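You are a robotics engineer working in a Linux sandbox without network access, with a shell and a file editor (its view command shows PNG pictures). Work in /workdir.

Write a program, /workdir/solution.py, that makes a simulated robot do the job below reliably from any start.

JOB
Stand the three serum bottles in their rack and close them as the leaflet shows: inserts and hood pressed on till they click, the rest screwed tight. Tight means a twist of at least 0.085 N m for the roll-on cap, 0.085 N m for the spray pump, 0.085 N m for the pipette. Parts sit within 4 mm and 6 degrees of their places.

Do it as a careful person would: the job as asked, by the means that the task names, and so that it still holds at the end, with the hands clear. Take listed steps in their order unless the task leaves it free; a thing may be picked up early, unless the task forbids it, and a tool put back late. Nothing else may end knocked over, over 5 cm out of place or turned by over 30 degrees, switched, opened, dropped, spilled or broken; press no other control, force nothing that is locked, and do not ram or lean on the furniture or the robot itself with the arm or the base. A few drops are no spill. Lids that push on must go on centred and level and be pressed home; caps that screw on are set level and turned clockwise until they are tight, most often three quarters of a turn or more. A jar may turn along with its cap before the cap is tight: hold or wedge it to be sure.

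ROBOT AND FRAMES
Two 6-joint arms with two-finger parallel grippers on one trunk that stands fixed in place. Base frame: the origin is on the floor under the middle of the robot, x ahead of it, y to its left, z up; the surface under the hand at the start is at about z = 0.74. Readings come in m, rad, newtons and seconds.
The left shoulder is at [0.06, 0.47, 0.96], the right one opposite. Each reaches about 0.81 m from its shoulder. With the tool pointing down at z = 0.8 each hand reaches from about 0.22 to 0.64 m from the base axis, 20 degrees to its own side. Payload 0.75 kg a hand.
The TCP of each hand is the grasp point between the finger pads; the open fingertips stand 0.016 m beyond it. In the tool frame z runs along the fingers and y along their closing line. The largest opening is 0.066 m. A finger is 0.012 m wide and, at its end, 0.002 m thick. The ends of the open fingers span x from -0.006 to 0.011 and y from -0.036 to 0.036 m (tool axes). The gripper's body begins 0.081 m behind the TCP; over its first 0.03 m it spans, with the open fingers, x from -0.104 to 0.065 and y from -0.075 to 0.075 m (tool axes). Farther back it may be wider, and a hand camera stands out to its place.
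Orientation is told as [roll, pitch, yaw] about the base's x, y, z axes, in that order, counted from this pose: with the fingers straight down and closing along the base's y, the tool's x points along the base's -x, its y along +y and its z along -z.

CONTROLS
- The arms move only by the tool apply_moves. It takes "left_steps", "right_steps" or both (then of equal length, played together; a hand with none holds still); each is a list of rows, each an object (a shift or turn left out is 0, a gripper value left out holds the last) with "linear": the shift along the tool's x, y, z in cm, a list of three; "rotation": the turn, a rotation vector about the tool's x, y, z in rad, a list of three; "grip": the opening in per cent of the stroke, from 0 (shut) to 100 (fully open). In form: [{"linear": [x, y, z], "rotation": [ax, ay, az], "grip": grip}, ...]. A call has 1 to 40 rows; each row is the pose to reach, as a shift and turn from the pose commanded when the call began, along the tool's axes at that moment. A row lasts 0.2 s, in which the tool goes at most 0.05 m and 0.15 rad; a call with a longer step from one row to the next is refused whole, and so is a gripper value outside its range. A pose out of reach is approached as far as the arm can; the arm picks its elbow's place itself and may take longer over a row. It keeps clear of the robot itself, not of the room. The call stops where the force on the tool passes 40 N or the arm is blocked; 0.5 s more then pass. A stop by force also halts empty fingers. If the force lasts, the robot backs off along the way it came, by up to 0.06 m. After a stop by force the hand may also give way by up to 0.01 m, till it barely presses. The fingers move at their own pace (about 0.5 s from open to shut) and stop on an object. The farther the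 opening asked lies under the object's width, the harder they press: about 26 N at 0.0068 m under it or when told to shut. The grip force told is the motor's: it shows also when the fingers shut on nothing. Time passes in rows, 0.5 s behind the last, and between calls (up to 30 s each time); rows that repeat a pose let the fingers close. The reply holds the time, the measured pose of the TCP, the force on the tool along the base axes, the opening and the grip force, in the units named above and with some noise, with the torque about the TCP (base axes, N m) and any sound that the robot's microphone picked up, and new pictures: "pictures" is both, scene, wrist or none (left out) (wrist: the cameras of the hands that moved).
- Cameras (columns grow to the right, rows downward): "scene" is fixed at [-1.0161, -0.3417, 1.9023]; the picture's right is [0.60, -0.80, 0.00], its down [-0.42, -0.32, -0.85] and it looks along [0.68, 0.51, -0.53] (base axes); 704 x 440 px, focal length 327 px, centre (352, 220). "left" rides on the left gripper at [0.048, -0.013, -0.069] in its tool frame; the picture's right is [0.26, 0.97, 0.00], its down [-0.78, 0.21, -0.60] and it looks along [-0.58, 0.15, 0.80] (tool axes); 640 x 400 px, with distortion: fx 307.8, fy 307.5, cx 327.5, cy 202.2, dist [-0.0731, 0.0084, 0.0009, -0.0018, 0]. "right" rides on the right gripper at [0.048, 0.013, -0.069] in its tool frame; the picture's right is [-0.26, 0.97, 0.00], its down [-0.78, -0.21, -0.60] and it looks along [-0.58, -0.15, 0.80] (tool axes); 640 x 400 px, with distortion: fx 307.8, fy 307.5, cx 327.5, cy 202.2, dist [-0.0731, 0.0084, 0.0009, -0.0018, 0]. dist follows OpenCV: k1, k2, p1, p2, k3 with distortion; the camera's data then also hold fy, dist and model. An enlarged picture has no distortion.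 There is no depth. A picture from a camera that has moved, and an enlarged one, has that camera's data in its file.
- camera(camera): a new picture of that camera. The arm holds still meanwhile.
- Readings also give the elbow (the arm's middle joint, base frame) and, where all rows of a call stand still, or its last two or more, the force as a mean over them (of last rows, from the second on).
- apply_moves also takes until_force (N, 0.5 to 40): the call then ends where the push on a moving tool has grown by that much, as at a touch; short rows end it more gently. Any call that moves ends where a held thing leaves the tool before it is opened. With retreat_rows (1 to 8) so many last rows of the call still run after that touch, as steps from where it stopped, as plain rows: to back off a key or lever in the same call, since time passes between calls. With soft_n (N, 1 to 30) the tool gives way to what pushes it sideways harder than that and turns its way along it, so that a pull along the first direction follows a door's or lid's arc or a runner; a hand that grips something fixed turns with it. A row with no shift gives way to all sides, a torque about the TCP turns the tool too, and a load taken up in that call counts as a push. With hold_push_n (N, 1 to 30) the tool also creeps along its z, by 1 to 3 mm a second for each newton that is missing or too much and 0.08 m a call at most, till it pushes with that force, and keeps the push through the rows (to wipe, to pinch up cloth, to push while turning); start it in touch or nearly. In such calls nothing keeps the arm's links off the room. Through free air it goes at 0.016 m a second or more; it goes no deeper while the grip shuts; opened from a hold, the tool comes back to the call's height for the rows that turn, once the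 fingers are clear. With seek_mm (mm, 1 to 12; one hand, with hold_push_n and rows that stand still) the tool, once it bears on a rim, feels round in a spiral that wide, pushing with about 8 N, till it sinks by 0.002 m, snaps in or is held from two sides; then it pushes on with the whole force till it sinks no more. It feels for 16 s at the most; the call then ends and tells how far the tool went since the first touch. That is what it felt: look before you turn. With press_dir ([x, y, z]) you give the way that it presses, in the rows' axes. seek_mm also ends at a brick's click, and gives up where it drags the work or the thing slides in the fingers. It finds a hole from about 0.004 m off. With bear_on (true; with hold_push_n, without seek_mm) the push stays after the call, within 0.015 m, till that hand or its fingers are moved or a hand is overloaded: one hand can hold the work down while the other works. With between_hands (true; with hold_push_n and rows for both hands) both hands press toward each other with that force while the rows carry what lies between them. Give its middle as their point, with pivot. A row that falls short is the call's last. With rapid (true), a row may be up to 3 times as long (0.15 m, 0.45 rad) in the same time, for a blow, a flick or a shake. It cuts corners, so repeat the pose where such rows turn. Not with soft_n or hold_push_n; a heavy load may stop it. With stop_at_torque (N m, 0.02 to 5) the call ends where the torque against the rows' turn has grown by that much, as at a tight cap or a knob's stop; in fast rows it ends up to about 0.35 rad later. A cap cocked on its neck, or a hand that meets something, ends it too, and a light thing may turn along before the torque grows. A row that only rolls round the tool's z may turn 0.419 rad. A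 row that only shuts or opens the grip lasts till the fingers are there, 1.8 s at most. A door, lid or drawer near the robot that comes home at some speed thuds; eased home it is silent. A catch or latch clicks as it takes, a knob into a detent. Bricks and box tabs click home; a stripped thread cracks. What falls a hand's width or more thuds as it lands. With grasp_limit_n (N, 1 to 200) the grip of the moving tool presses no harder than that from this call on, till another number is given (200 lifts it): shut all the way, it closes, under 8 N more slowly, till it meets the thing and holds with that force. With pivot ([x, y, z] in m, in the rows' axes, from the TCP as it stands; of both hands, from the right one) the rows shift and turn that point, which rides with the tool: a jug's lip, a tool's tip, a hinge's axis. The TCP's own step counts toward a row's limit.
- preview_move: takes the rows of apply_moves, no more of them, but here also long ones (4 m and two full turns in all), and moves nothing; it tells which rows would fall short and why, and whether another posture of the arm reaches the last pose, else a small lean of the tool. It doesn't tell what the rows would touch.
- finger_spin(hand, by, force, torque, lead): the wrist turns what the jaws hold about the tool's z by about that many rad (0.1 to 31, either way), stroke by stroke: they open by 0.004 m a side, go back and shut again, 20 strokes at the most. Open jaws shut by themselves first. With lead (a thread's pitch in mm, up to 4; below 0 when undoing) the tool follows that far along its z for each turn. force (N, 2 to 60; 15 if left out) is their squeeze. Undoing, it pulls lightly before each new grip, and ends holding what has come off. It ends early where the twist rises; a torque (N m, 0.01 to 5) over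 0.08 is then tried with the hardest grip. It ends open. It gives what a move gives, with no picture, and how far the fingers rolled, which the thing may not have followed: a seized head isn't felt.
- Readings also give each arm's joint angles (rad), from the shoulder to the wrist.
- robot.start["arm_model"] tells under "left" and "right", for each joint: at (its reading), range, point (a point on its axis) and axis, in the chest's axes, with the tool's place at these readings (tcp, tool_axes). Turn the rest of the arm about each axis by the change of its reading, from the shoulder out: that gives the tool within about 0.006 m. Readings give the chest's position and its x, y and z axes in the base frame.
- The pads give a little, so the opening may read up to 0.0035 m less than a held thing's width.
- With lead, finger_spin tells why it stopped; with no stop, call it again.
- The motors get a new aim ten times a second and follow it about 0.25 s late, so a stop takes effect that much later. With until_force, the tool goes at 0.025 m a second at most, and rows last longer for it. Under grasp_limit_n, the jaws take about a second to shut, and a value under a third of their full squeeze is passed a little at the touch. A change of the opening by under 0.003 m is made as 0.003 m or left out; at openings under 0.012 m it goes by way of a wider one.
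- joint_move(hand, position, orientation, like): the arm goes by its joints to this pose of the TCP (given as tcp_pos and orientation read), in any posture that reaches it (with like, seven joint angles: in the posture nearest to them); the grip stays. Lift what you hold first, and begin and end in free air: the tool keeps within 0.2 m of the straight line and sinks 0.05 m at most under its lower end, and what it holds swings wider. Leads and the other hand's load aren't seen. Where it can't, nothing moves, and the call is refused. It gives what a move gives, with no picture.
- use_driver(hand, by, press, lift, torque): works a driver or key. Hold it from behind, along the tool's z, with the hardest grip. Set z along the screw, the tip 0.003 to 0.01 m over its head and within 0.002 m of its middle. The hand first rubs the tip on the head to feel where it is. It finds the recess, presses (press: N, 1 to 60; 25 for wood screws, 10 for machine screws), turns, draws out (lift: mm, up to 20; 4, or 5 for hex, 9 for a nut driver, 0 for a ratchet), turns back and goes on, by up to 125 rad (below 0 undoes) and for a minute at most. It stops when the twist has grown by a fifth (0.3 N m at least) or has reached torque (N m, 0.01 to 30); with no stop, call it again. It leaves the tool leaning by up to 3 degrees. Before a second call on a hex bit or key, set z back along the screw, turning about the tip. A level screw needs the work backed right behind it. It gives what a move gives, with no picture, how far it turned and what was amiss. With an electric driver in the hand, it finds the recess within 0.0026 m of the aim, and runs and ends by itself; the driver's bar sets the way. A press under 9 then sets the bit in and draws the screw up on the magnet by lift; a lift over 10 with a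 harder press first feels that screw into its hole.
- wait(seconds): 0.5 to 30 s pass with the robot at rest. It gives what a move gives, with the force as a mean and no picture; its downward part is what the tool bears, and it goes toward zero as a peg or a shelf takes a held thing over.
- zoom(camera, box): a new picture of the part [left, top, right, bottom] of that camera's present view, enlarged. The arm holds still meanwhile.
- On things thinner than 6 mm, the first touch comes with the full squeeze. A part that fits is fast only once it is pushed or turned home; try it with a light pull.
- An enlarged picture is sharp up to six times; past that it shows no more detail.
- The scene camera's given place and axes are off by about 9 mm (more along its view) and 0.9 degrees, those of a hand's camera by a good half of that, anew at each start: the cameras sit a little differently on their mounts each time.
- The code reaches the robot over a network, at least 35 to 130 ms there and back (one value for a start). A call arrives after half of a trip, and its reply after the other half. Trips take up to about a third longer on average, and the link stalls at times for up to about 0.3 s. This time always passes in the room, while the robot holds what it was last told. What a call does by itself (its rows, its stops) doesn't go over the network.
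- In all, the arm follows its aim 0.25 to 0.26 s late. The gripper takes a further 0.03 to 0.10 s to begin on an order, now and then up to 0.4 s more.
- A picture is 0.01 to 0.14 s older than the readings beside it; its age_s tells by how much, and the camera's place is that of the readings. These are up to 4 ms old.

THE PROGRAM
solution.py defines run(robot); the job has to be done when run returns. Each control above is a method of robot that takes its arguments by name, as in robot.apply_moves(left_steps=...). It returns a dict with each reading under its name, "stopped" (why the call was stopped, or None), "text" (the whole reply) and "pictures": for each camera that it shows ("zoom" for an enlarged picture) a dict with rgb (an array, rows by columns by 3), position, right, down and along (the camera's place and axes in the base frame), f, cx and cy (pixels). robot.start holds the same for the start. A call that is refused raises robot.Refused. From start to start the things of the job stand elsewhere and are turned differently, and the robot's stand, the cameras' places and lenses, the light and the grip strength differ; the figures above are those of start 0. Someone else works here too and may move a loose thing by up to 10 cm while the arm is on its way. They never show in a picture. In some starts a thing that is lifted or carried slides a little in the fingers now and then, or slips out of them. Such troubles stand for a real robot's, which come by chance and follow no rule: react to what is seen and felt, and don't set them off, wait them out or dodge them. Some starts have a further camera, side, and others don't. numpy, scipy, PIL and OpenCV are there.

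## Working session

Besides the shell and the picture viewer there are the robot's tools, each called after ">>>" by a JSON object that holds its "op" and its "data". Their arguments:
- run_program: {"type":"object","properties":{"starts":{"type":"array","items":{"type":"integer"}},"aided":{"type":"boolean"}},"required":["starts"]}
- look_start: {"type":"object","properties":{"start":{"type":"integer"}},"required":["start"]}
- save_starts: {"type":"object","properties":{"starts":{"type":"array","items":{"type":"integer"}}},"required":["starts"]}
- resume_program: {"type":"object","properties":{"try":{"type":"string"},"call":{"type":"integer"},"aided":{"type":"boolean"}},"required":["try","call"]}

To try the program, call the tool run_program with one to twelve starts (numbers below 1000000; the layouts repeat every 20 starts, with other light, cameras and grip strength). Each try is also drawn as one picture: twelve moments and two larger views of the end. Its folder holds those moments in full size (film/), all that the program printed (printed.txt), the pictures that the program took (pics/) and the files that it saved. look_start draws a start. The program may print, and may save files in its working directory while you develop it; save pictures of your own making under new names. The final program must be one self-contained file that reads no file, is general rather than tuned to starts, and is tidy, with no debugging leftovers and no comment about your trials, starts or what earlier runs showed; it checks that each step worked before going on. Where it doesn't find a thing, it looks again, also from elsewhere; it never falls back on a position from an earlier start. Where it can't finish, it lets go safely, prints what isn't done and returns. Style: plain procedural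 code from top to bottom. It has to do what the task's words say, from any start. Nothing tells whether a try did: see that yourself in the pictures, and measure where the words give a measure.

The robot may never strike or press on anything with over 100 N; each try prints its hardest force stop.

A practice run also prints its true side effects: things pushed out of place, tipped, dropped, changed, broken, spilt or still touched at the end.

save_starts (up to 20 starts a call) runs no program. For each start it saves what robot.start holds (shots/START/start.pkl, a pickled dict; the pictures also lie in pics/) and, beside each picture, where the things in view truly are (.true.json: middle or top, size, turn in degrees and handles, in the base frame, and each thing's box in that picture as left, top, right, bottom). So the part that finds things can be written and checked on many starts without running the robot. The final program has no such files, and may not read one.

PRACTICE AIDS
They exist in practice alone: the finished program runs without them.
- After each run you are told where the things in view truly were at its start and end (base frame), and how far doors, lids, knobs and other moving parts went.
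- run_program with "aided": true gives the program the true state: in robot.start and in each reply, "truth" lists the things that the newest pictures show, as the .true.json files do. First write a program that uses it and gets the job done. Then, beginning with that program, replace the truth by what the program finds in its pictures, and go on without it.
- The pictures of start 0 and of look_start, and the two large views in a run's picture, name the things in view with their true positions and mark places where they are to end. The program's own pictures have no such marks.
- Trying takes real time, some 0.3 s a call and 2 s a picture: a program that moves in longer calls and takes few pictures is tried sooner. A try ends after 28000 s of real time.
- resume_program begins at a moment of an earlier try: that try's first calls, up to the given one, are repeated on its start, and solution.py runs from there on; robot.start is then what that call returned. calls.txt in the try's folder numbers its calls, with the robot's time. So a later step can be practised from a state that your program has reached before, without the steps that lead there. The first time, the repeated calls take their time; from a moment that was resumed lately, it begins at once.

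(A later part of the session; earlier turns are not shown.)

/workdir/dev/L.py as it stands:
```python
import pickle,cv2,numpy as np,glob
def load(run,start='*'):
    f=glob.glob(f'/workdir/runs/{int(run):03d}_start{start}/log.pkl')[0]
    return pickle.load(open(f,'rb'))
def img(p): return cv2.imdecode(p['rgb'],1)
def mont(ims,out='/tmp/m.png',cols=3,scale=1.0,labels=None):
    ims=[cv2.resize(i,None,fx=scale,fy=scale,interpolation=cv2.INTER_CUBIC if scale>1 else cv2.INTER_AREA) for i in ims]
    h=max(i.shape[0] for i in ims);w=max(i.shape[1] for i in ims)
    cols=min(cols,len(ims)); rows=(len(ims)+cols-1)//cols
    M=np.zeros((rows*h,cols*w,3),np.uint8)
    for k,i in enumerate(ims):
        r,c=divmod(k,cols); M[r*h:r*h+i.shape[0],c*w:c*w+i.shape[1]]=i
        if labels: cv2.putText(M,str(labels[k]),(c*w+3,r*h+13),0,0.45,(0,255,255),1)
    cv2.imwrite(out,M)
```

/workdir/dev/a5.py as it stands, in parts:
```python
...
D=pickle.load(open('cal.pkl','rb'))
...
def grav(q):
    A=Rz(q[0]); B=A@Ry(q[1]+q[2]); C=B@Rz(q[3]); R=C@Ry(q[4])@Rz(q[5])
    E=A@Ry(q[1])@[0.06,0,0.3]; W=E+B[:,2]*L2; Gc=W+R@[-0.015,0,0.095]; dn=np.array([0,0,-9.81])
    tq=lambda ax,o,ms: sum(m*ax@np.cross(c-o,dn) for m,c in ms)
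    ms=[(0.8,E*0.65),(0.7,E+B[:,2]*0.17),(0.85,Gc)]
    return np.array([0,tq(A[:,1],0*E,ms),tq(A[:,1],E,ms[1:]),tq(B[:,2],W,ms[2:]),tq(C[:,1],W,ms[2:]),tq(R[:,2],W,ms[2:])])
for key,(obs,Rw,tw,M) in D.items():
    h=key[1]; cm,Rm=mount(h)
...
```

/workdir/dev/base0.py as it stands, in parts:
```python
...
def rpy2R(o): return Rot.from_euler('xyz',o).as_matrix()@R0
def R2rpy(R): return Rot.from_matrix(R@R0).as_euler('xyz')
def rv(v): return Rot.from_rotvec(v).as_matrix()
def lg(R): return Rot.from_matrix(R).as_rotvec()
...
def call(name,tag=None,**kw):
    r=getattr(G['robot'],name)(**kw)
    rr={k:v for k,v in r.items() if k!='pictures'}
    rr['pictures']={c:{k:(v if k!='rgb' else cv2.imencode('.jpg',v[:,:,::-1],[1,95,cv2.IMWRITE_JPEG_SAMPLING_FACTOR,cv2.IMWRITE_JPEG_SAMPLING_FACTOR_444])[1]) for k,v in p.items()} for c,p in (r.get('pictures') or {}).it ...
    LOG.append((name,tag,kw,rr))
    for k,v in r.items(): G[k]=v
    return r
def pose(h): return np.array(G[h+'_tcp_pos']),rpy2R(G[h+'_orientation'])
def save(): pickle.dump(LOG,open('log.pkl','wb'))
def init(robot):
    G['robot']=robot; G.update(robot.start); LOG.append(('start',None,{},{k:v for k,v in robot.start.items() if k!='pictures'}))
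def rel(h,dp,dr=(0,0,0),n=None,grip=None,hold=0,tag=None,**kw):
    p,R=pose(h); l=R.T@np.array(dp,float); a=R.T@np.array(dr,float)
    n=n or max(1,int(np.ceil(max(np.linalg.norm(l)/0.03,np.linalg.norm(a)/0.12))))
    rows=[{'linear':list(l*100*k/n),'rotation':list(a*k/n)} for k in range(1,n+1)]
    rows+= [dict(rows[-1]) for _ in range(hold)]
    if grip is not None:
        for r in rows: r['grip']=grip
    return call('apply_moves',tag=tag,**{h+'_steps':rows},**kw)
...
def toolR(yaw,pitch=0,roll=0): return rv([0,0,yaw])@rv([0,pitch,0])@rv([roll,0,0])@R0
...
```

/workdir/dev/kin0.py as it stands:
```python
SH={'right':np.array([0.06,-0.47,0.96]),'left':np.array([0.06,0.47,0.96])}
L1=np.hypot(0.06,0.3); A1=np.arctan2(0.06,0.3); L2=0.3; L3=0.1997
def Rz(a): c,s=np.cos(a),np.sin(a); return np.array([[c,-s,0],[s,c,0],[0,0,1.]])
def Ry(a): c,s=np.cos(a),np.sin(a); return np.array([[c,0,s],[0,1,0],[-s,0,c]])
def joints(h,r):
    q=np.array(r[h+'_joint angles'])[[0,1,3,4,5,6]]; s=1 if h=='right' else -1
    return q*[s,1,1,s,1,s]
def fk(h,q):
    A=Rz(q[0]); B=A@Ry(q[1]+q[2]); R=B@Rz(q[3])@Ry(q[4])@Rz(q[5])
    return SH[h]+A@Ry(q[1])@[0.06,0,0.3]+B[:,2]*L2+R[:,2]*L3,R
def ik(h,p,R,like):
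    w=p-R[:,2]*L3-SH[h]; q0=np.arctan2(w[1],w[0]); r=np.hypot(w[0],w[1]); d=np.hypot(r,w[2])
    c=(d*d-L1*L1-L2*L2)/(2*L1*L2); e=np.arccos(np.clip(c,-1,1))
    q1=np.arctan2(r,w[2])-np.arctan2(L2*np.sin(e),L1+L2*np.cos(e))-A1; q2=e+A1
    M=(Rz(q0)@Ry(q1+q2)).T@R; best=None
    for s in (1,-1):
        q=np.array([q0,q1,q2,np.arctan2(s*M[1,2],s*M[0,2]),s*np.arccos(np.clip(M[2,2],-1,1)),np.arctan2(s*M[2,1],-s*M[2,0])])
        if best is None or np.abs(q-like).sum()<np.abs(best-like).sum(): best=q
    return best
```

View /tmp/m.png

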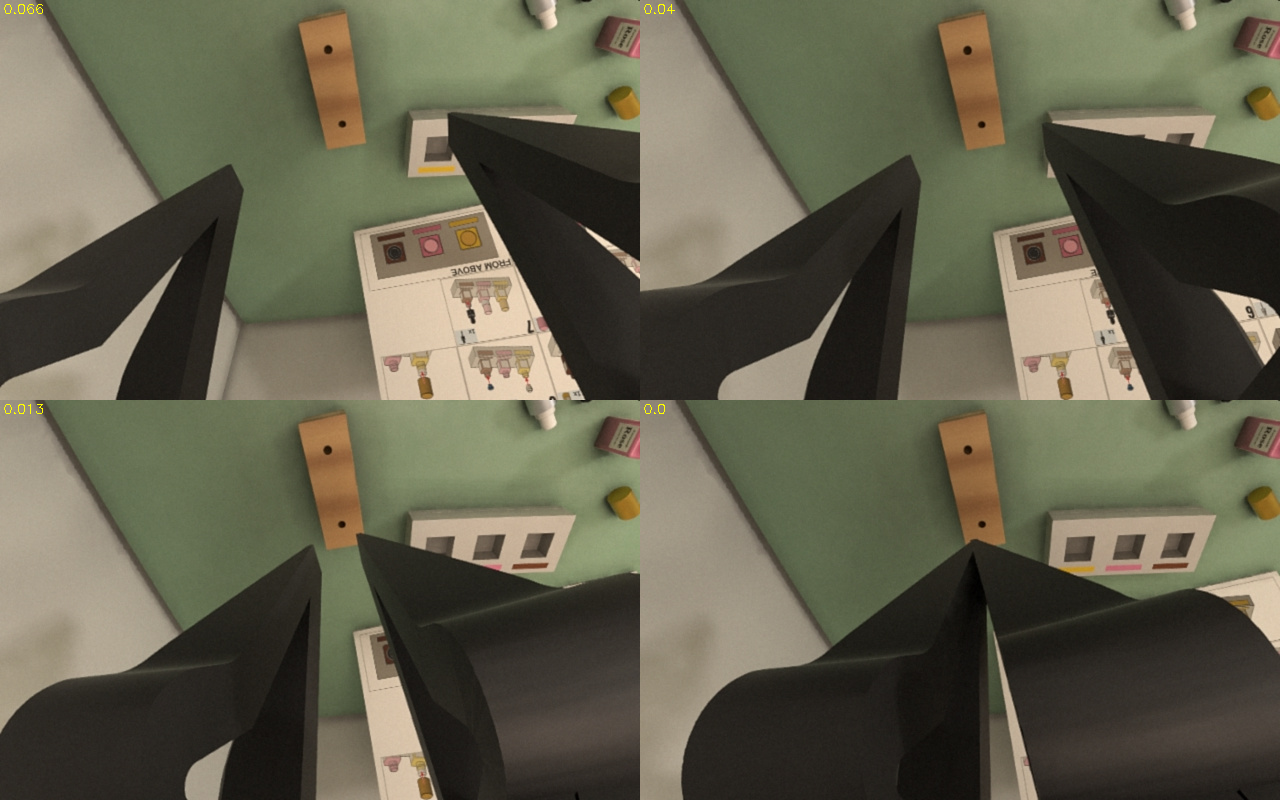

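```bash
cd /workdir/dev; cat > a7.py <<'E'
src=open('a5.py').read(); exec(src[:src.index('for key,')])
def fk2(h,q,y,mode):
    e=y*(np.arange(len(y))<[0,0,5,8,14][mode])
    A=rv([e[3],e[4],0])@Rz(q[0]); A1=A@rv([e[8],0,0])@Ry(q[1]); B=A1@rv([e[9],0,e[10]])@Ry(q[2]); R=B@Rz(q[3])@rv([e[11],0,0])@Ry(q[4])@rv([e[12],0,0])@Rz(q[5])
    return SH[h]+A1@np.array([0.06,e[5],0.3+e[0]])+B@[e[6],0,L2+e[1]]+R[:,2]*L3+[0,0,e[2]]+A@[e[7],0,0],R
for key,(obs,Rw,tw,M) in D.items():
    h=key[1]; cm=M[:3]; u,_,v=np.linalg.svd(M[3:].reshape(3,3)); Rm=u@v; prev=None
    for o in obs:
        Rt=o['Rc']@Rm.T; o['qq']=ik(h,o['tc']-Rt@cm,Rt,o['q']); o['g']=grav(o['qq']); o['s']=np.zeros(6) if prev is None else np.sign(o['q']-prev); prev=o['q']
    for mode in (1,2,4):
        def resid(x,raw=False):
            out=[]
            for o in obs:
                q=o['qq']
                dq=x[:6]+x[15:21]*o['g']+x[21:27]*o['s']
                p,R=fk2(h,q+dq,x[28:],mode); Rc=R@Rm@rv(x[6:9]); tc=p+R@(cm+x[9:12])
                Rr=rv([0,0,x[14]])@Rw; tr=tw+[x[12],x[13],0]
                dt=Rc.T@(tr-tc)-o['t']*[1,1,1+x[27]]; dr=lg(Rc.T@Rr@o['R'].T)
                out.append(np.r_[Rc@dt*1000,np.degrees(Rc@dr)] if raw else np.r_[dt/0.0005,dr/0.003])
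            if raw: return np.array(out)
            return np.r_[np.ravel(out),x[:6]/0.05,x[6:9]/0.008,x[9:12]/0.005,x[12:14]/0.0005,x[14]/0.006,x[15:21]/0.03,x[21:27]/0.01,x[27:]/0.01]
        r=least_squares(resid,np.zeros(42),x_scale=0.01,loss='soft_l1',f_scale=2); x=r.x
        e=resid(x,True); print(key,mode,'rms',np.sqrt((e**2).mean(0)),'med',np.median(abs(e),0)[:3],np.round(x[28:]*1000,1) if mode>1 else '')
    if key==(15,'left'):
        for o,ee in zip(obs,e):
            if np.linalg.norm(ee[:3])>1.5: print(o['k'],o['q'],ee,o['res'],o['f'])
E
python3 a7.py
```

```text
(6, 'right') 1 rms [0.28 0.4  0.34 0.12 0.15 0.12] med [0.19 0.17 0.23] 
(6, 'right') 2 rms [0.3  0.33 0.32 0.11 0.14 0.11] med [0.18 0.14 0.26] [ 2.1  1.3  3.2  4.  -6.5  0.   0.   0.   0.   0.   0.   0.   0.   0. ]
(6, 'right') 4 rms [0.28 0.26 0.31 0.1  0.14 0.11] med [0.17 0.14 0.25] [ 2.7  2.1  2.6  4.4 -5.8  1.6 -0.7 -1.3 -0.5 -2.4  3.5 -1.  -0.9  0. ]
(6, 'left') 1 rms [0.42 0.47 0.3  0.11 0.13 0.12] med [0.2  0.3  0.21] 
(6, 'left') 2 rms [0.4  0.46 0.3  0.1  0.12 0.12] med [0.15 0.31 0.21] [-0.8 -1.4 -1.  -5.2 -4.9  0.   0.   0.   0.   0.   0.   0.   0.   0. ]
(6, 'left') 4 rms [0.35 0.37 0.26 0.09 0.11 0.09] med [0.16 0.29 0.22] [-2.8 -2.5 -0.7 -4.7 -4.7 -1.9  0.6  3.8 -0.7  0.7 -0.1 -1.   5.3  0. ]
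(15, 'right') 1 rms [0.5  0.61 0.48 0.2  0.2  0.25] med [0.32 0.45 0.42] 
(15, 'right') 2 rms [0.48 0.63 0.46 0.19 0.2  0.25] med [0.34 0.38 0.4 ] [-1.1 -1.3 -1.2 -2.5  5.4  0.   0.   0.   0.   0.   0.   0.   0.   0. ]
(15, 'right') 4 rms [0.47 0.58 0.44 0.19 0.2  0.23] med [0.23 0.39 0.33] [-1.6 -1.   0.4 -3.7  7.7  1.2  1.4 -0.1  0.6 -0.8  2.2  2.  -3.3  0. ]
(15, 'left') 1 rms [0.91 1.24 0.58 0.11 0.16 0.15] med [0.32 0.34 0.31] 
(15, 'left') 2 rms [0.91 1.23 0.56 0.1  0.15 0.15] med [0.3  0.39 0.36] [-1.9 -2.9 -1.3  1.2  1.1  0.   0.   0.   0.   0.   0.   0.   0.   0. ]
(15, 'left') 4 rms [0.9  1.24 0.51 0.11 0.15 0.14] med [0.28 0.32 0.29] [-2.3 -3.   0.1  1.2  3.1  0.4  1.   0.3  7.   1.1 -2.4  0.4  2.2  0. ]
58 [-1.25  0.78  0.88  0.35  1.21 -1.01] [4.33 6.2  1.08 0.24 0.06 0.37] 0.09301110014632243 [-2.8, 7.2, -0.2]
59 [-1.03  0.8   0.61 -0.03  1.47 -0.58] [ 0.47 -0.86 -1.23 -0.16 -0.12 -0.01] 0.11126127424758012 [-3.1, 6.2, -2.3]
83 [-1.04  0.75  0.93  0.31  1.13  0.66] [-1.36 -0.74 -0.71 -0.12  0.09 -0.13] 0.1086036106952631 [-3.0, 5.1, 0.1]
(12, 'right') 1 rms [0.24 0.28 0.17 0.1  0.12 0.05] med [0.16 0.12 0.15] 
(12, 'right') 2 rms [0.24 0.24 0.2  0.08 0.12 0.05] med [0.15 0.08 0.16] [-0.9 -0.8  0.5  2.2 -1.   0.   0.   0.   0.   0.   0.   0.   0.   0. ]
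(12, 'right') 4 rms [0.23 0.21 0.18 0.08 0.12 0.05] med [0.14 0.11 0.14] [-1.2 -0.9  0.9  1.2 -1.  -0.9  0.2  0.3 -2.2  1.2  2.4 -0.5  1.9  0. ]
(12, 'left') 1 rms [0.2  0.21 0.22 0.08 0.08 0.04] med [0.14 0.14 0.12] 
(12, 'left') 2 rms [0.2  0.19 0.22 0.08 0.08 0.04] med [0.14 0.13 0.11] [-0.4 -0.4  0.5 -1.9 -1.1  0.   0.   0.   0.   0.   0.   0.   0.   0. ]
(12, 'left') 4 rms [0.2  0.18 0.22 0.07 0.07 0.04] med [0.14 0.14 0.12] [-0.1 -0.3 -0.6 -1.1 -1.2 -0.8 -0.6 -0.1  0.2  1.5 -2.5  1.  -0.9  0. ]
```

```bash
cd /workdir
cat dev/base0.py dev/kin0.py > solution.py; cat >> solution.py <<'E'
CMD={}
def jmove(h,q,tag=None):
    p,R=fk(h,q); s=1 if h=='right' else -1; qq=q*[s,1,1,s,1,s]
    r=call('joint_move',tag=tag,hand=h,position=list(p),orientation=list(R2rpy(R)),like=[qq[0],qq[1],0,*qq[2:]]); CMD[h]=q.copy(); return r
def play(h,Q,tag=None,**kw):
    p0,Ra=fk(h,CMD[h])
    rows=[{'linear':list(Ra.T@(p-p0)*100),'rotation':list(lg(Ra.T@R))} for p,R in (fk(h,q) for q in Q)]
    CMD[h]=Q[-1].copy()
    return call('apply_moves',tag=(tag,Q[-1].copy()),**{h+'_steps':rows},**kw)
def run(robot):
    init(robot)
    h='right'
    q0=ik(h,np.array([0.45,-0.22,0.9]),toolR(0.3),joints(h,G))
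    r=jmove(h,q0,('jm',q0)); print(r['text'][-600:])
    for i in range(5): call('camera',tag=('rest',q0),camera=h); call('wait',tag=('rest',q0),seconds=0.5)
    st=np.array([1.5,3,3,1.5,1.5,1.5])*1e-3; q=q0.copy()
    for d,n in ((1,20),(-1,30),(1,20)):
        for i in range(n):
            q=q+d*st; play(h,[q],'ramp')
    rng=np.random.default_rng(0)
    for i in range(24):
        q1=q0+rng.uniform(-1,1,6)*st*14
        if i%2: play(h,[q+(q1-q)*k/4 for k in (1,2,3,4,4)],'step')
        else: play(h,[q1,q1],'step1')
        q=q1
        play(h,[q+st*[3,6,4,4,4,4]*a for a in (1.3,1.3,-1.2,-1.2,1.1,1.1,-1,-1,.9,.9,-.8,-.8,.7,.7,-.6,-.6,.4,.4,0)],'dither')
    # side views of the right hand by the left camera
    q=ik('left',np.array([0.36,0.16,1.02]),toolR(-1.57,-0.95),joints('left',G)); jmove('left',q)
    for yaw in (0,1.57):
        q=ik(h,np.array([0.36,-0.16,0.96]),toolR(yaw),joints(h,G)); jmove(h,q)
        rel(h,[0,0,0],grip=40,hold=3)
        r=call('camera',tag='hand',camera='left'); P=r['pictures']['left']
        for dz,w in ((0.07,150),(0.01,60)):
            v=pose(h)[0]+[0,0,dz]-P['position']; z=v@P['along']; cx=P['cx']+P['f']*(v@P['right'])/z; cy=P['cy']+P['f']*(v@P['down'])/z
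            call('zoom',tag='hand',camera='left',box=[int(cx-w*1.4),int(max(0,cy-w*.9)),int(cx+w*1.4),int(min(400,cy+w*.9))])
    save()
E
```

```text
(no output)
```

>>> {"op": "run_program", "data": {"starts": [15], "aided": true}}

```text
start 15: the program ran to its end; ended at 211 s after 140 calls; force stops 0; side effects: none; picture: runs/007_start15/film.png
truly, at the start (base frame, m): bottle rack middle [0.483, -0.123, 0.757], turned -85.0 degrees; lemon serum bottle middle [0.402, 0.033, 0.776], turned 77.0 degrees; rose serum bottle middle [0.35, -0.248, 0.776], turned 102.0 degrees; turmeric serum bottle middle [0.518, 0.048, 0.776], turned 39.0 degrees; roller ball middle [0.297, 0.001, 0.749], turned -121.0 degrees; roll-on cap middle [0.53, -0.275, 0.753], turned -117.0 degrees; spray pump middle [0.368, -0.13, 0.753], turned 58.0 degrees; pump hood middle [0.324, -0.327, 0.753], turned 76.0 degrees; pipette middle [0.326, -0.385, 0.753], turned 8.0 degrees; honey pot middle [0.35, 0.165, 0.766], turned -90.0 degrees; flour pot middle [0.44, 0.165, 0.763], turned -90.0 degrees; pipette block middle [0.46, -0.34, 0.766], turned -90.0 degrees; juice beaker middle [0.35, 0.245, 0.765], turned -90.0 degrees; cork stopper middle [0.525, 0.165, 0.75], turned -90.0 degrees; strainer middle [0.45, 0.245, 0.75], turned -90.0 degrees; reamer cone middle [0.55, 0.245, 0.764], turned -90.0 degrees
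truly, at the end (base frame, m): bottle rack middle [0.483, -0.123, 0.757], turned -85.0 degrees; lemon serum bottle middle [0.402, 0.033, 0.776], turned 77.0 degrees; rose serum bottle middle [0.35, -0.248, 0.776], turned 102.0 degrees; turmeric serum bottle middle [0.518, 0.048, 0.776], turned 39.0 degrees; roll-on cap middle [0.53, -0.275, 0.753], turned -117.0 degrees; spray pump middle [0.368, -0.13, 0.753], turned 58.0 degrees; pump hood middle [0.324, -0.327, 0.753], turned 76.0 degrees; neck wiper middle [0.307, -0.173, 0.746], turned 42.0 degrees; pipette middle [0.326, -0.385, 0.753], turned 8.0 degrees; honey pot middle [0.35, 0.165, 0.766], turned -90.0 degrees; flour pot middle [0.44, 0.165, 0.763], turned -90.0 degrees; juice beaker middle [0.35, 0.245, 0.765], turned -90.0 degrees; pipette block middle [0.46, -0.34, 0.766], turned -90.0 degrees; strainer middle [0.45, 0.245, 0.75], turned -90.0 degrees; cork stopper middle [0.525, 0.165, 0.75], turned -90.0 degrees; reamer cone middle [0.55, 0.245, 0.764], turned -90.0 degrees
3, -2.4, 1.3]
left_torque: [0.09, 0.12, -0.02]
left_grip_width: 0.066
left_gripper_force: 0.1
left_joint angles: [0.984, 0.661, 0.0, 0.787, 0.002, 1.712, 0.979]
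left_elbow: [0.1881, 0.2769, 1.16]
right_tcp_pos: [0.448, -0.2194, 0.8977]
right_orientation: [-0.005, 0.009, 0.307]
right_ft_force: [1.1, 0.9, 2.6]
right_torque: [-0.05, 0.08, 0.05]
right_grip_width: 0.066
right_gripper_force: 0.0
right_joint angles: [0.574, 0.449, 0.0, 1.489, -0.002, 1.216, 0.267]
right_elbow: [0.2141, -0.37, 1.205]
chest position: [0.0001, 0.0001, 0.96]
chest axes: [[1.0, 0.0, 0.0], [0.0, 1.0, 0.0], [0.0, 0.0, 1.0]]
```

```bash
cd /workdir/dev; cat > a8.py <<'E'
exec(open('base0.py').read()); exec(open('kin0.py').read())
from L import *
np.set_printoptions(precision=1,suppress=True,linewidth=200)
L=load(7); h='right'; ramp=[]
for n,t,kw,r in L:
    if not isinstance(t,tuple): continue
    if n=='camera': p=r['pictures'][h]; print('cam',p['position'].tolist(),p['along'].tolist(),[k for k in r][:8]); continue
    q=ik(h,np.array(r[h+'_tcp_pos']),rpy2R(r[h+'_orientation']),joints(h,r))
    if t[0]=='rest': print(r[h+'_tcp_pos'],r[h+'_orientation'],r[h+'_joint angles'])
    if t[0]=='ramp': ramp.append(np.r_[t[1],q])
    if t[0] in('step','step1','jm'): print(t[0],np.sign(t[1]-qp) if t[0]!='jm' else '',(t[1]-q)*1000,end=' ')
    if t[0]=='dither': print('  dither',(t[1]-q)*1000)
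    qp=q
ramp=np.array(ramp); im=np.full((400,1500,3),255,np.uint8)
for j in range(6):
    c=ramp[:,j]-ramp[0,j]; e=ramp[:,j]-ramp[:,6+j]; sc=[1.5,3,3,1.5,1.5,1.5][j]*1e-3
    P=np.c_[j*250+90+c/sc*7,200-e*6000].astype(int); cv2.polylines(im,[P],False,(200,0,0),1,cv2.LINE_AA)
    for p in P: cv2.circle(im,tuple(p),2,(0,0,255),-1)
for v in range(-30,31,10): cv2.line(im,(0,200-v*6),(1500,200-v*6),(180,180,180)); cv2.putText(im,str(v),(0,200-v*6),0,.4,(0,0,0))
cv2.imwrite('/tmp/m.png',im)
mont([img(e[3]['pictures']['zoom']) for e in L if e[0]=='zoom'],out='/tmp/m2.png',cols=2)
E
python3 a8.py
```

```text
jm  [-4.5 -4.8 -0.3  2.6 -4.9  1.6] cam [0.399, -0.2203, 0.9669] [0.5898, 0.0232, -0.8072] ['stopped', 'text', 'taken', 'truth', 'pictures']
[0.4482, -0.2194, 0.8968] [-0.005, 0.009, 0.306] [0.574, 0.45, 0.0, 1.489, -0.002, 1.215, 0.269]
cam [0.399, -0.2204, 0.9665] [0.5894, 0.0229, -0.8075] ['stopped', 'text', 'taken', 'truth', 'pictures']
[0.4481, -0.2195, 0.8965] [-0.005, 0.011, 0.306] [0.574, 0.45, 0.0, 1.489, -0.002, 1.215, 0.269]
cam [0.399, -0.2205, 0.9663] [0.5891, 0.0226, -0.8078] ['stopped', 'text', 'taken', 'truth', 'pictures']
[0.4478, -0.2198, 0.896] [-0.005, 0.011, 0.306] [0.574, 0.45, 0.0, 1.489, -0.002, 1.213, 0.269]
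cam [0.399, -0.2206, 0.966] [0.5887, 0.0223, -0.808] ['stopped', 'text', 'taken', 'truth', 'pictures']
[0.4477, -0.2199, 0.8958] [-0.005, 0.011, 0.306] [0.574, 0.45, 0.0, 1.491, -0.002, 1.213, 0.269]
cam [0.399, -0.2206, 0.9658] [0.5883, 0.022, -0.8083] ['stopped', 'text', 'taken', 'truth', 'pictures']
[0.4477, -0.22, 0.8956] [-0.006, 0.012, 0.305] [0.574, 0.45, 0.0, 1.491, -0.002, 1.213, 0.269]
step1 [-1. -1. -1. -1.  1.  1.] [ -1.4 -32.1 -17.6  -1.9  -0.1   0.9]   dither [  0.1 -15.  -19.3   1.8   7.5   1.1]
step [-1.  1.  1.  1.  1. -1.] [-1.8 -5.4  0.2  4.3  3.5 -4.2]   dither [ -1.6 -20.3 -10.4   0.8  -4.2   0.6]
step1 [ 1. -1.  1. -1. -1.  1.] [  3.9 -31.6   1.8  -1.3  -4.9   4.6]   dither [  0.5 -19.5  -9.5   2.   -1.5   1. ]
step [-1.  1. -1. -1. -1.  1.] [ -2.   -7.7 -15.1  -0.7  -2.5   2.4]   dither [ -0.2 -19.1  -6.1   1.7   0.4  -1.6]
step1 [ 1. -1.  1.  1.  1. -1.] [ -1.4 -22.5  -5.2   0.6   5.1  -2.5]   dither [ -2.4 -22.7  -6.4   1.8  -1.1  -0.8]
step [ 1. -1. -1. -1. -1. -1.] [  0.2 -22.4 -10.9  -3.6  -4.4  -4.3]   dither [ -0.9 -19.4 -11.1   0.9  -3.1   0.2]
step1 [-1.  1.  1. -1. -1.  1.] [-4.2 -8.6  3.7  1.9 -2.6 -4.1]   dither [ -0.1 -25.7  -3.8   1.7   0.4   0.6]
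step [ 1. -1. -1.  1. -1.  1.] [  0.5 -31.8 -17.4   5.8  -0.9  -4.4]   dither [  1.  -12.7 -10.1   1.5   1.9   0.6]
step1 [-1.  1.  1. -1.  1. -1.] [ -5.5  -3.1  -2.9   0.5   4.8 -10. ]   dither [ -0.4 -16.5  -8.8   1.1   2.7   2.3]
step [ 1. -1. -1.  1. -1.  1.] [  0.9 -30.  -17.    5.4  -3.3  -1.5]   dither [ -0.1 -17.7  -9.7   2.3   1.5  -3.3]
step1 [ 1. -1. -1. -1.  1.  1.] [  2.6 -13.9 -16.1  -1.   -0.7   7.6]   dither [ -1.6 -18.7  -9.8   4.6   0.5  -2.6]
step [-1.  1.  1. -1.  1.  1.] [-2.8 -3.1 -2.2 -3.8  1.9  6.4]   dither [ -1.8 -17.6 -11.   -0.4   1.2  -2.5]
step1 [ 1. -1.  1.  1.  1.  1.] [  1.9 -17.8   2.8   5.4  -2.6  -1.2]   dither [  2.  -21.7 -13.9   1.8   3.4   0.3]
step [ 1. -1.  1.  1. -1. -1.] [  2.9 -34.3  -1.5   2.1   1.6  -2.4]   dither [ -0.  -19.7  -9.2   1.    1.3   2. ]
step1 [-1.  1. -1.  1. -1. -1.] [ -4.3   0.4 -14.2   2.9   4.8  -1.3]   dither [  0.5 -22.6  -4.1  -0.2   3.9   1.8]
step [ 1. -1. -1. -1.  1.  1.] [  5.6  -7.9 -15.3  -2.6   3.1   4.1]   dither [  3.4 -19.8  -8.5   1.2   3.    2.7]
step1 [-1. -1.  1. -1. -1. -1.] [  0.5 -17.5   3.6  -1.4  -0.9   1.3]   dither [ -0.1 -24.9 -11.9   0.1   0.9  -0.3]
step [ 1. -1. -1. -1. -1.  1.] [  2.8 -28.3 -18.4  -0.2   4.5   4.3]   dither [  0.9 -20.  -11.6  -3.3   4.9   3.4]
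step1 [-1. -1.  1. -1.  1. -1.] [  0.  -36.   -0.3  -6.    4.2  -5.3]   dither [ -4.5 -20.3  -4.5  -0.2   0.7  -3. ]
step [ 1. -1.  1.  1.  1. -1.] [  1.9 -34.2  -2.5   0.4   6.3  -1.9]   dither [  0.2 -19.7  -4.7   1.8  -1.   -0.1]
step1 [-1. -1. -1.  1. -1.  1.] [ -4.2 -25.8  -1.9   5.6  -5.6   2.8]   dither [  1.3 -18.2  -7.8   0.4   2.1   2. ]
step [ 1. -1. -1. -1.  1.  1.] [  3.8 -31.  -16.9  -1.8   2.4   3.3]   dither [ -1.8 -18.4  -8.2   0.6   0.2  -1. ]
step1 [-1.  1.  1.  1.  1.  1.] [-2.2 -7.8  4.6 -1.2  1.1  1.2]   dither [  1.6 -20.4 -10.7   1.8   5.4   3.1]
step [ 1. -1.  1.  1.  1. -1.] [  3.5 -34.2  -0.5   0.7   4.2  -4.4]   dither [ -2.9 -13.5 -12.8   2.7   2.7  -3.5]
```

View /tmp/m.png

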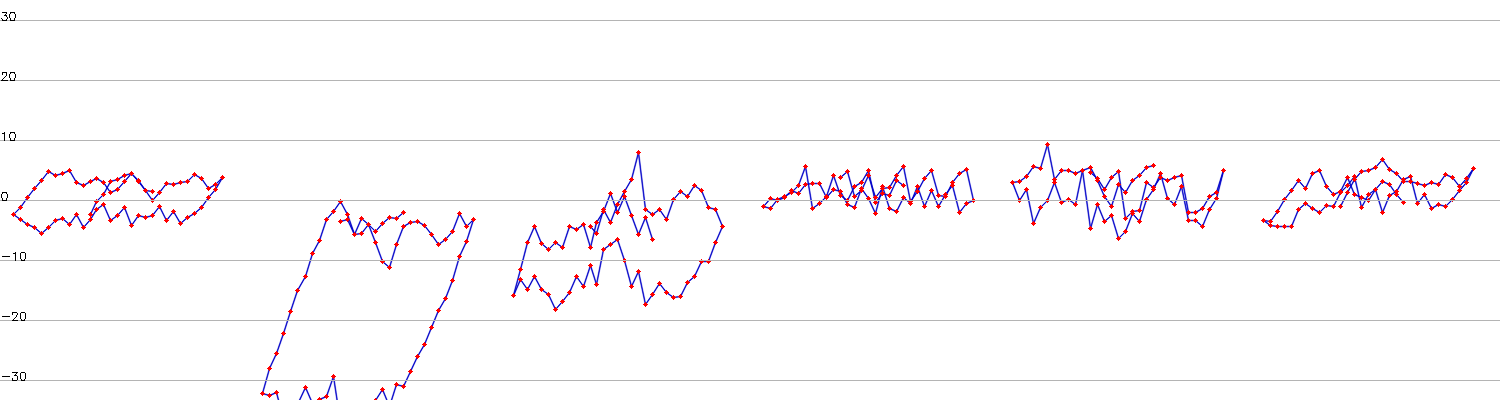

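View /tmp/m2.png

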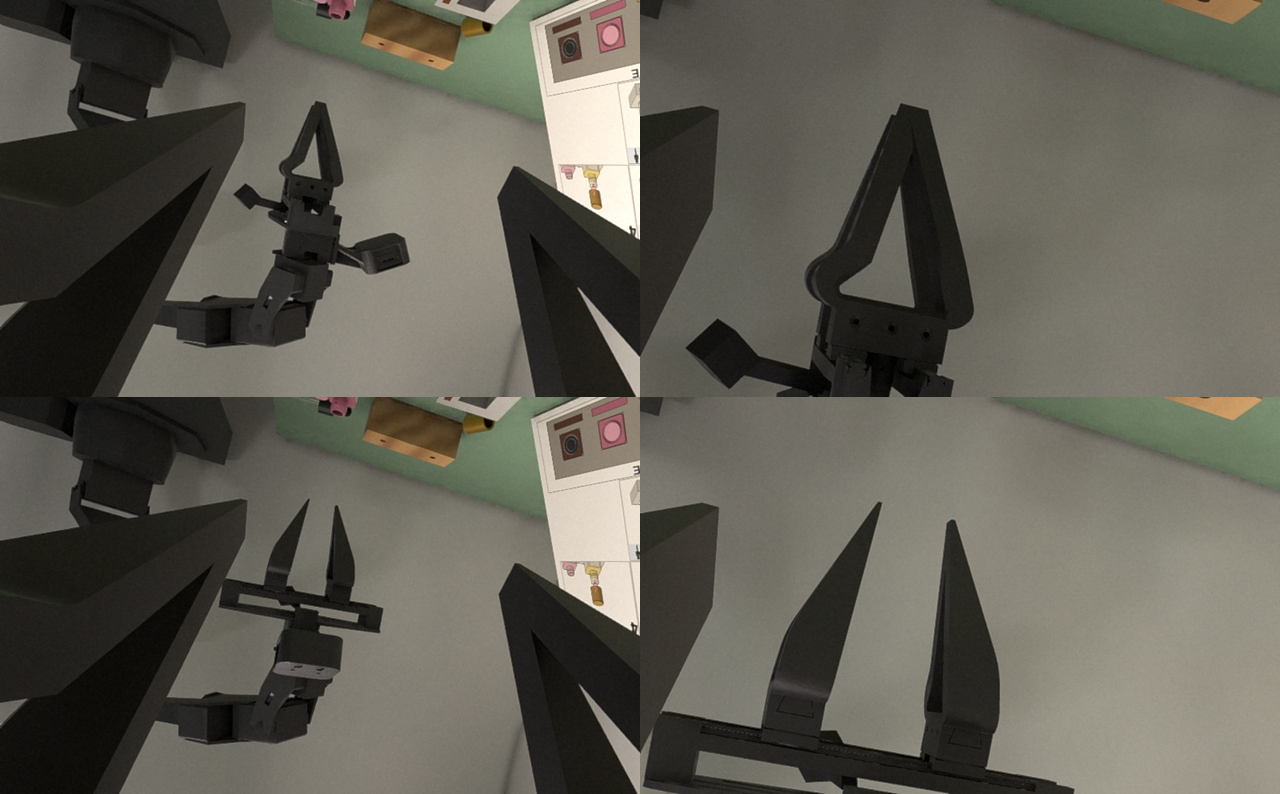

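```bash
cd /workdir/dev
cat > a9.py <<'E'
exec(open('base0.py').read()); exec(open('kin0.py').read())
from L import *
np.set_printoptions(precision=2,suppress=True,linewidth=200)
for st in (15,6):
  L=load(6,st)
  for h in ('left','right'):
    A=[];B=[]
    for n,t,kw,r in L:
        if h in r.get('pictures',{}) and h+'_tcp_pos' in r:
            p,R=fk(h,joints(h,r)); P=r['pictures'][h]; pt=np.array(r[h+'_tcp_pos']); Rt=rpy2R(r[h+'_orientation'])
            A.append(np.r_[(pt-p)*1000,R.T@(pt-p)*1000]); B.append(np.r_[R.T@(P['position']-p)*1000,Rt.T@(P['position']-pt)*1000])
    A=np.array(A);B=np.array(B); print(st,h,'tcp-fk',A.mean(0),A.std(0),'\n    cam',B.mean(0),B.std(0))
E
python3 a9.py
```

```text
15 left tcp-fk [-0.22  0.12  0.04  0.11 -0.03 -0.11] [0.26 0.26 0.43 0.34 0.3  0.39] 
    cam [ 48.56 -12.35 -70.36  48.4  -12.31 -70.28] [0.74 1.02 0.64 0.6  0.94 0.35]
15 right tcp-fk [-0.36 -0.13 -0.01  0.11  0.05 -0.01] [0.37 0.36 0.33 0.55 0.34 0.31] 
    cam [ 47.7   12.99 -69.42  47.54  12.93 -69.45] [0.68 0.76 0.48 0.55 0.74 0.35]
6 left tcp-fk [-0.26  0.25  0.34  0.17  0.06 -0.39] [0.23 0.27 0.35 0.31 0.35 0.3 ] 
    cam [ 48.11 -13.12 -69.89  47.88 -13.13 -69.56] [0.8  0.63 0.54 0.74 0.57 0.34]
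6 right tcp-fk [-0.33 -0.25  0.14  0.17 -0.   -0.19] [0.26 0.23 0.35 0.4  0.37 0.27] 
    cam [ 48.21  12.74 -69.69  48.01  12.67 -69.54] [0.73 0.74 0.29 0.46 0.49 0.26]
```

```bash
cd /workdir/dev; cat > a9.py <<'E'
exec(open('base0.py').read()); exec(open('kin0.py').read())
from L import *
np.set_printoptions(precision=2,suppress=True,linewidth=200)
for st,h in ((15,'left'),(15,'right'),(6,'left')):
    L=load(6,st); s=1 if h=='right' else -1; k=0
    Rm=np.array([[-0.256*s,-0.7758,-0.5767],[0.9667,-0.2054*s,-0.1527*s],[0,-0.5966,0.8025]]); u,_,v=np.linalg.svd(Rm); Rm=u@v
    for n,t,kw,r in L:
        if h in r.get('pictures',{}) and h+'_tcp_pos' in r:
            p,R=fk(h,joints(h,r)); P=r['pictures'][h]; pt=np.array(r[h+'_tcp_pos']); Rt=rpy2R(r[h+'_orientation']); Rc=np.array([P['right'],P['down'],P['along']]).T
            c=[0.048,0.0128*s,-0.0695]; k+=1
            if k%3==0: print(st,h,'%4d'%r['t'],'cam-tcp',(P['position']-pt-Rt@c)*1000,'rot',lg(Rc@(Rt@Rm).T)*1000,'cam-fk',(P['position']-p-R@c)*1000,lg(Rc@(R@Rm).T)*1000,'tcp-fk',(pt-p)*1000)
E
python3 a9.py
```

```text
15 left  232 cam-tcp [-0.38  1.57  0.17] rot [ 1.88  0.7  -0.27] cam-fk [-0.69  1.43 -0.28] [ 1.11  0.66 -0.92] tcp-fk [-0.31 -0.22 -0.45]
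15 left  236 cam-tcp [-0.28  1.67  0.27] rot [1.92 1.   0.03] cam-fk [-0.69  1.53 -0.18] [ 1.15  0.95 -0.62] tcp-fk [-0.41 -0.22 -0.45]
15 left  245 cam-tcp [-0.42  1.59  0.73] rot [ 1.84  1.32 -0.33] cam-fk [-0.76  1.77  0.88] [ 0.35  0.12 -0.08] tcp-fk [-0.28  0.14  0.25]
15 left  259 cam-tcp [-0.47  1.25  0.2 ] rot [0.88 1.35 0.21] cam-fk [-0.42  1.59  0.82] [ 0.32 -0.84  0.14] tcp-fk [0.14 0.31 0.74]
15 left  269 cam-tcp [-0.52  1.21  0.11] rot [ 0.78  0.82 -0.11] cam-fk [-0.78  1.35  0.81] [-0.09  1.05  0.1 ] tcp-fk [-0.26  0.09  0.74]
15 left  287 cam-tcp [-0.84  1.13  0.46] rot [3.02 0.78 1.22] cam-fk [-1.28  1.06 -0.04] [ 1.33  2.17 -1.68] tcp-fk [-0.66 -0.21 -0.43]
15 left  313 cam-tcp [-0.4   1.7   0.11] rot [ 2.29  1.13 -0.01] cam-fk [-0.4   1.86  0.68] [1.47 0.77 1.67] tcp-fk [0.05 0.15 0.6 ]
15 left  342 cam-tcp [-0.06  1.62  0.3 ] rot [1.94 0.78 0.56] cam-fk [-0.27  1.85  0.59] [1.11 0.08 1.87] tcp-fk [-0.14  0.26  0.35]
15 left  355 cam-tcp [-0.61  1.3   0.47] rot [ 0.99 -0.14  1.09] cam-fk [-0.84  1.1   1.06] [-0.13 -0.32  0.59] tcp-fk [-0.25 -0.28  0.66]
15 left  379 cam-tcp [-0.51  1.11  0.4 ] rot [1.33 0.73 0.76] cam-fk [-0.16  1.18  1.05] [-1.41 -0.87  0.29] tcp-fk [ 0.4  -0.09  0.86]
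15 left  395 cam-tcp [-0.44  1.79  0.07] rot [ 0.75  1.32 -0.85] cam-fk [-0.72  1.85  0.18] [1.8  2.04 1.41] tcp-fk [-0.35  0.24  0.08]
15 left  410 cam-tcp [-0.74  0.96  0.44] rot [1.88 0.15 1.23] cam-fk [-0.66  1.64 -0.1 ] [2.81 2.28 1.41] tcp-fk [-0.01  0.73 -0.67]
15 right    9 cam-tcp [0.25 0.85 0.1 ] rot [ 1.48  0.84 -0.87] cam-fk [-0.54  1.13 -0.29] [0.86 0.97 0.21] tcp-fk [-0.78  0.29 -0.39]
15 right   13 cam-tcp [0.25 0.95 0.1 ] rot [ 1.53  0.41 -0.88] cam-fk [-0.29  1.17  0.11] [ 1.25 -1.44  0.2 ] tcp-fk [-0.4   0.26  0.1 ]
15 right   21 cam-tcp [-0.36  1.06 -0.02] rot [ 1.63  0.79 -0.51] cam-fk [-0.53  0.58  0.16] [ 3.62  0.65 -1.18] tcp-fk [-0.14 -0.36  0.26]
15 right   34 cam-tcp [-0.33  1.16  0.07] rot [1.82 0.24 0.77] cam-fk [-0.59  0.83  0.43] [ 1.64  1.16 -0.78] tcp-fk [-0.22 -0.34  0.36]
15 right   64 cam-tcp [-0.15  1.14 -0.04] rot [ 2.55 -0.27  0.62] cam-fk [-0.51  1.39 -0.03] [ 1.96  1.42 -1.51] tcp-fk [-0.33  0.21 -0.04]
15 right   85 cam-tcp [-0.27  0.85 -0.28] rot [ 0.6   0.25 -0.54] cam-fk [-1.25  1.44 -0.89] [0.29 4.37 1.25] tcp-fk [-1.28  0.49 -0.44]
15 right  100 cam-tcp [-0.27  0.71 -0.31] rot [0.71 1.32 0.79] cam-fk [-0.9   0.88 -0.69] [ 0.43  2.34 -0.53] tcp-fk [-0.71  0.1  -0.42]
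15 right  116 cam-tcp [-0.33  0.98 -0.18] rot [2.71 0.16 0.73] cam-fk [-0.76  1.   -0.55] [ 0.88  1.65 -0.83] tcp-fk [-0.53 -0.08 -0.35]
15 right  132 cam-tcp [ 0.12  1.02 -0.03] rot [ 1.98  0.9  -0.55] cam-fk [-0.35  0.46  0.4 ] [ 1.6   0.13 -0.33] tcp-fk [-0.43 -0.57  0.47]
15 right  143 cam-tcp [-0.11  1.13 -0.34] rot [ 2.6   0.43 -0.65] cam-fk [-0.43  1.12  0.36] [ 3.2   0.88 -0.25] tcp-fk [-0.36  0.05  0.69]
15 right  180 cam-tcp [-0.42  1.18 -0.12] rot [ 1.8   0.36 -0.19] cam-fk [-0.72  1.29 -0.37] [1.55 1.92 0.06] tcp-fk [-0.42  0.09 -0.21]
15 right  202 cam-tcp [-0.31  1.02 -0.24] rot [0.29 0.65 0.23] cam-fk [-0.95  1.01 -1.22] [ 0.41  3.49 -0.48] tcp-fk [-0.89  0.   -0.97]
6 left  238 cam-tcp [-0.27 -0.74  0.14] rot [-1.78  0.65  0.47] cam-fk [-0.87 -0.39  0.25] [-0.81 -1.43  1.12] tcp-fk [-0.46  0.46  0.22]
6 left  243 cam-tcp [-0.37 -0.74  0.14] rot [-1.65  0.75 -0.08] cam-fk [-0.87 -0.49  0.25] [-0.67 -1.33  0.57] tcp-fk [-0.36  0.36  0.22]
6 left  250 cam-tcp [-0.52 -0.67  0.41] rot [-2.31  0.74  0.13] cam-fk [-0.55 -0.6   1.07] [-3.94 -0.73  0.99] tcp-fk [0.08 0.01 0.78]
6 left  282 cam-tcp [-0.81 -0.74  0.18] rot [-1.48 -0.28  0.63] cam-fk [-0.68 -0.05  0.21] [-1.44  1.18  2.57] tcp-fk [ 0.06  0.82 -0.06]
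6 left  302 cam-tcp [-0.91 -0.71 -0.04] rot [-1.92  1.78 -0.13] cam-fk [-1.11 -0.38  0.5 ] [-1.94  1.16  0.66] tcp-fk [-0.11  0.34  0.55]
6 left  329 cam-tcp [-0.87 -0.53 -0.08] rot [-1.21  1.13 -0.61] cam-fk [-1.21 -0.55  0.11] [-1.03  1.54  0.82] tcp-fk [-0.34 -0.05  0.2 ]
6 left  358 cam-tcp [-0.8  -0.74 -0.04] rot [-1.75  0.33  1.07] cam-fk [-0.86 -0.48  0.11] [-1.1   1.47  0.17] tcp-fk [-0.17  0.26  0.08]
6 left  377 cam-tcp [-0.65 -0.88  0.22] rot [-2.23  1.08  0.57] cam-fk [-1.3  -0.76  0.43] [-2.85  0.72 -0.32] tcp-fk [-0.67  0.04  0.25]
6 left  394 cam-tcp [-0.56 -0.86 -0.17] rot [-1.59  0.53  0.62] cam-fk [-1.11 -1.09  0.52] [-1.72  0.67  0.37] tcp-fk [-0.57 -0.25  0.69]
6 left  416 cam-tcp [-0.92 -0.91 -0.1 ] rot [-1.19  1.98 -0.47] cam-fk [-1.56 -1.28 -0.3 ] [-1.63  1.63  0.17] tcp-fk [-0.58 -0.39 -0.17]
6 left  434 cam-tcp [-0.9  -0.83  0.1 ] rot [-1.33  0.12  1.03] cam-fk [-1.11 -0.33  0.78] [-2.85  0.85  1.24] tcp-fk [-0.26  0.38  0.69]
6 left  456 cam-tcp [-0.7  -0.59 -0.03] rot [-1.67  1.54 -0.81] cam-fk [-1.23 -0.36 -0.19] [-0.22  1.29  0.9 ] tcp-fk [-0.48  0.41 -0.18]
```

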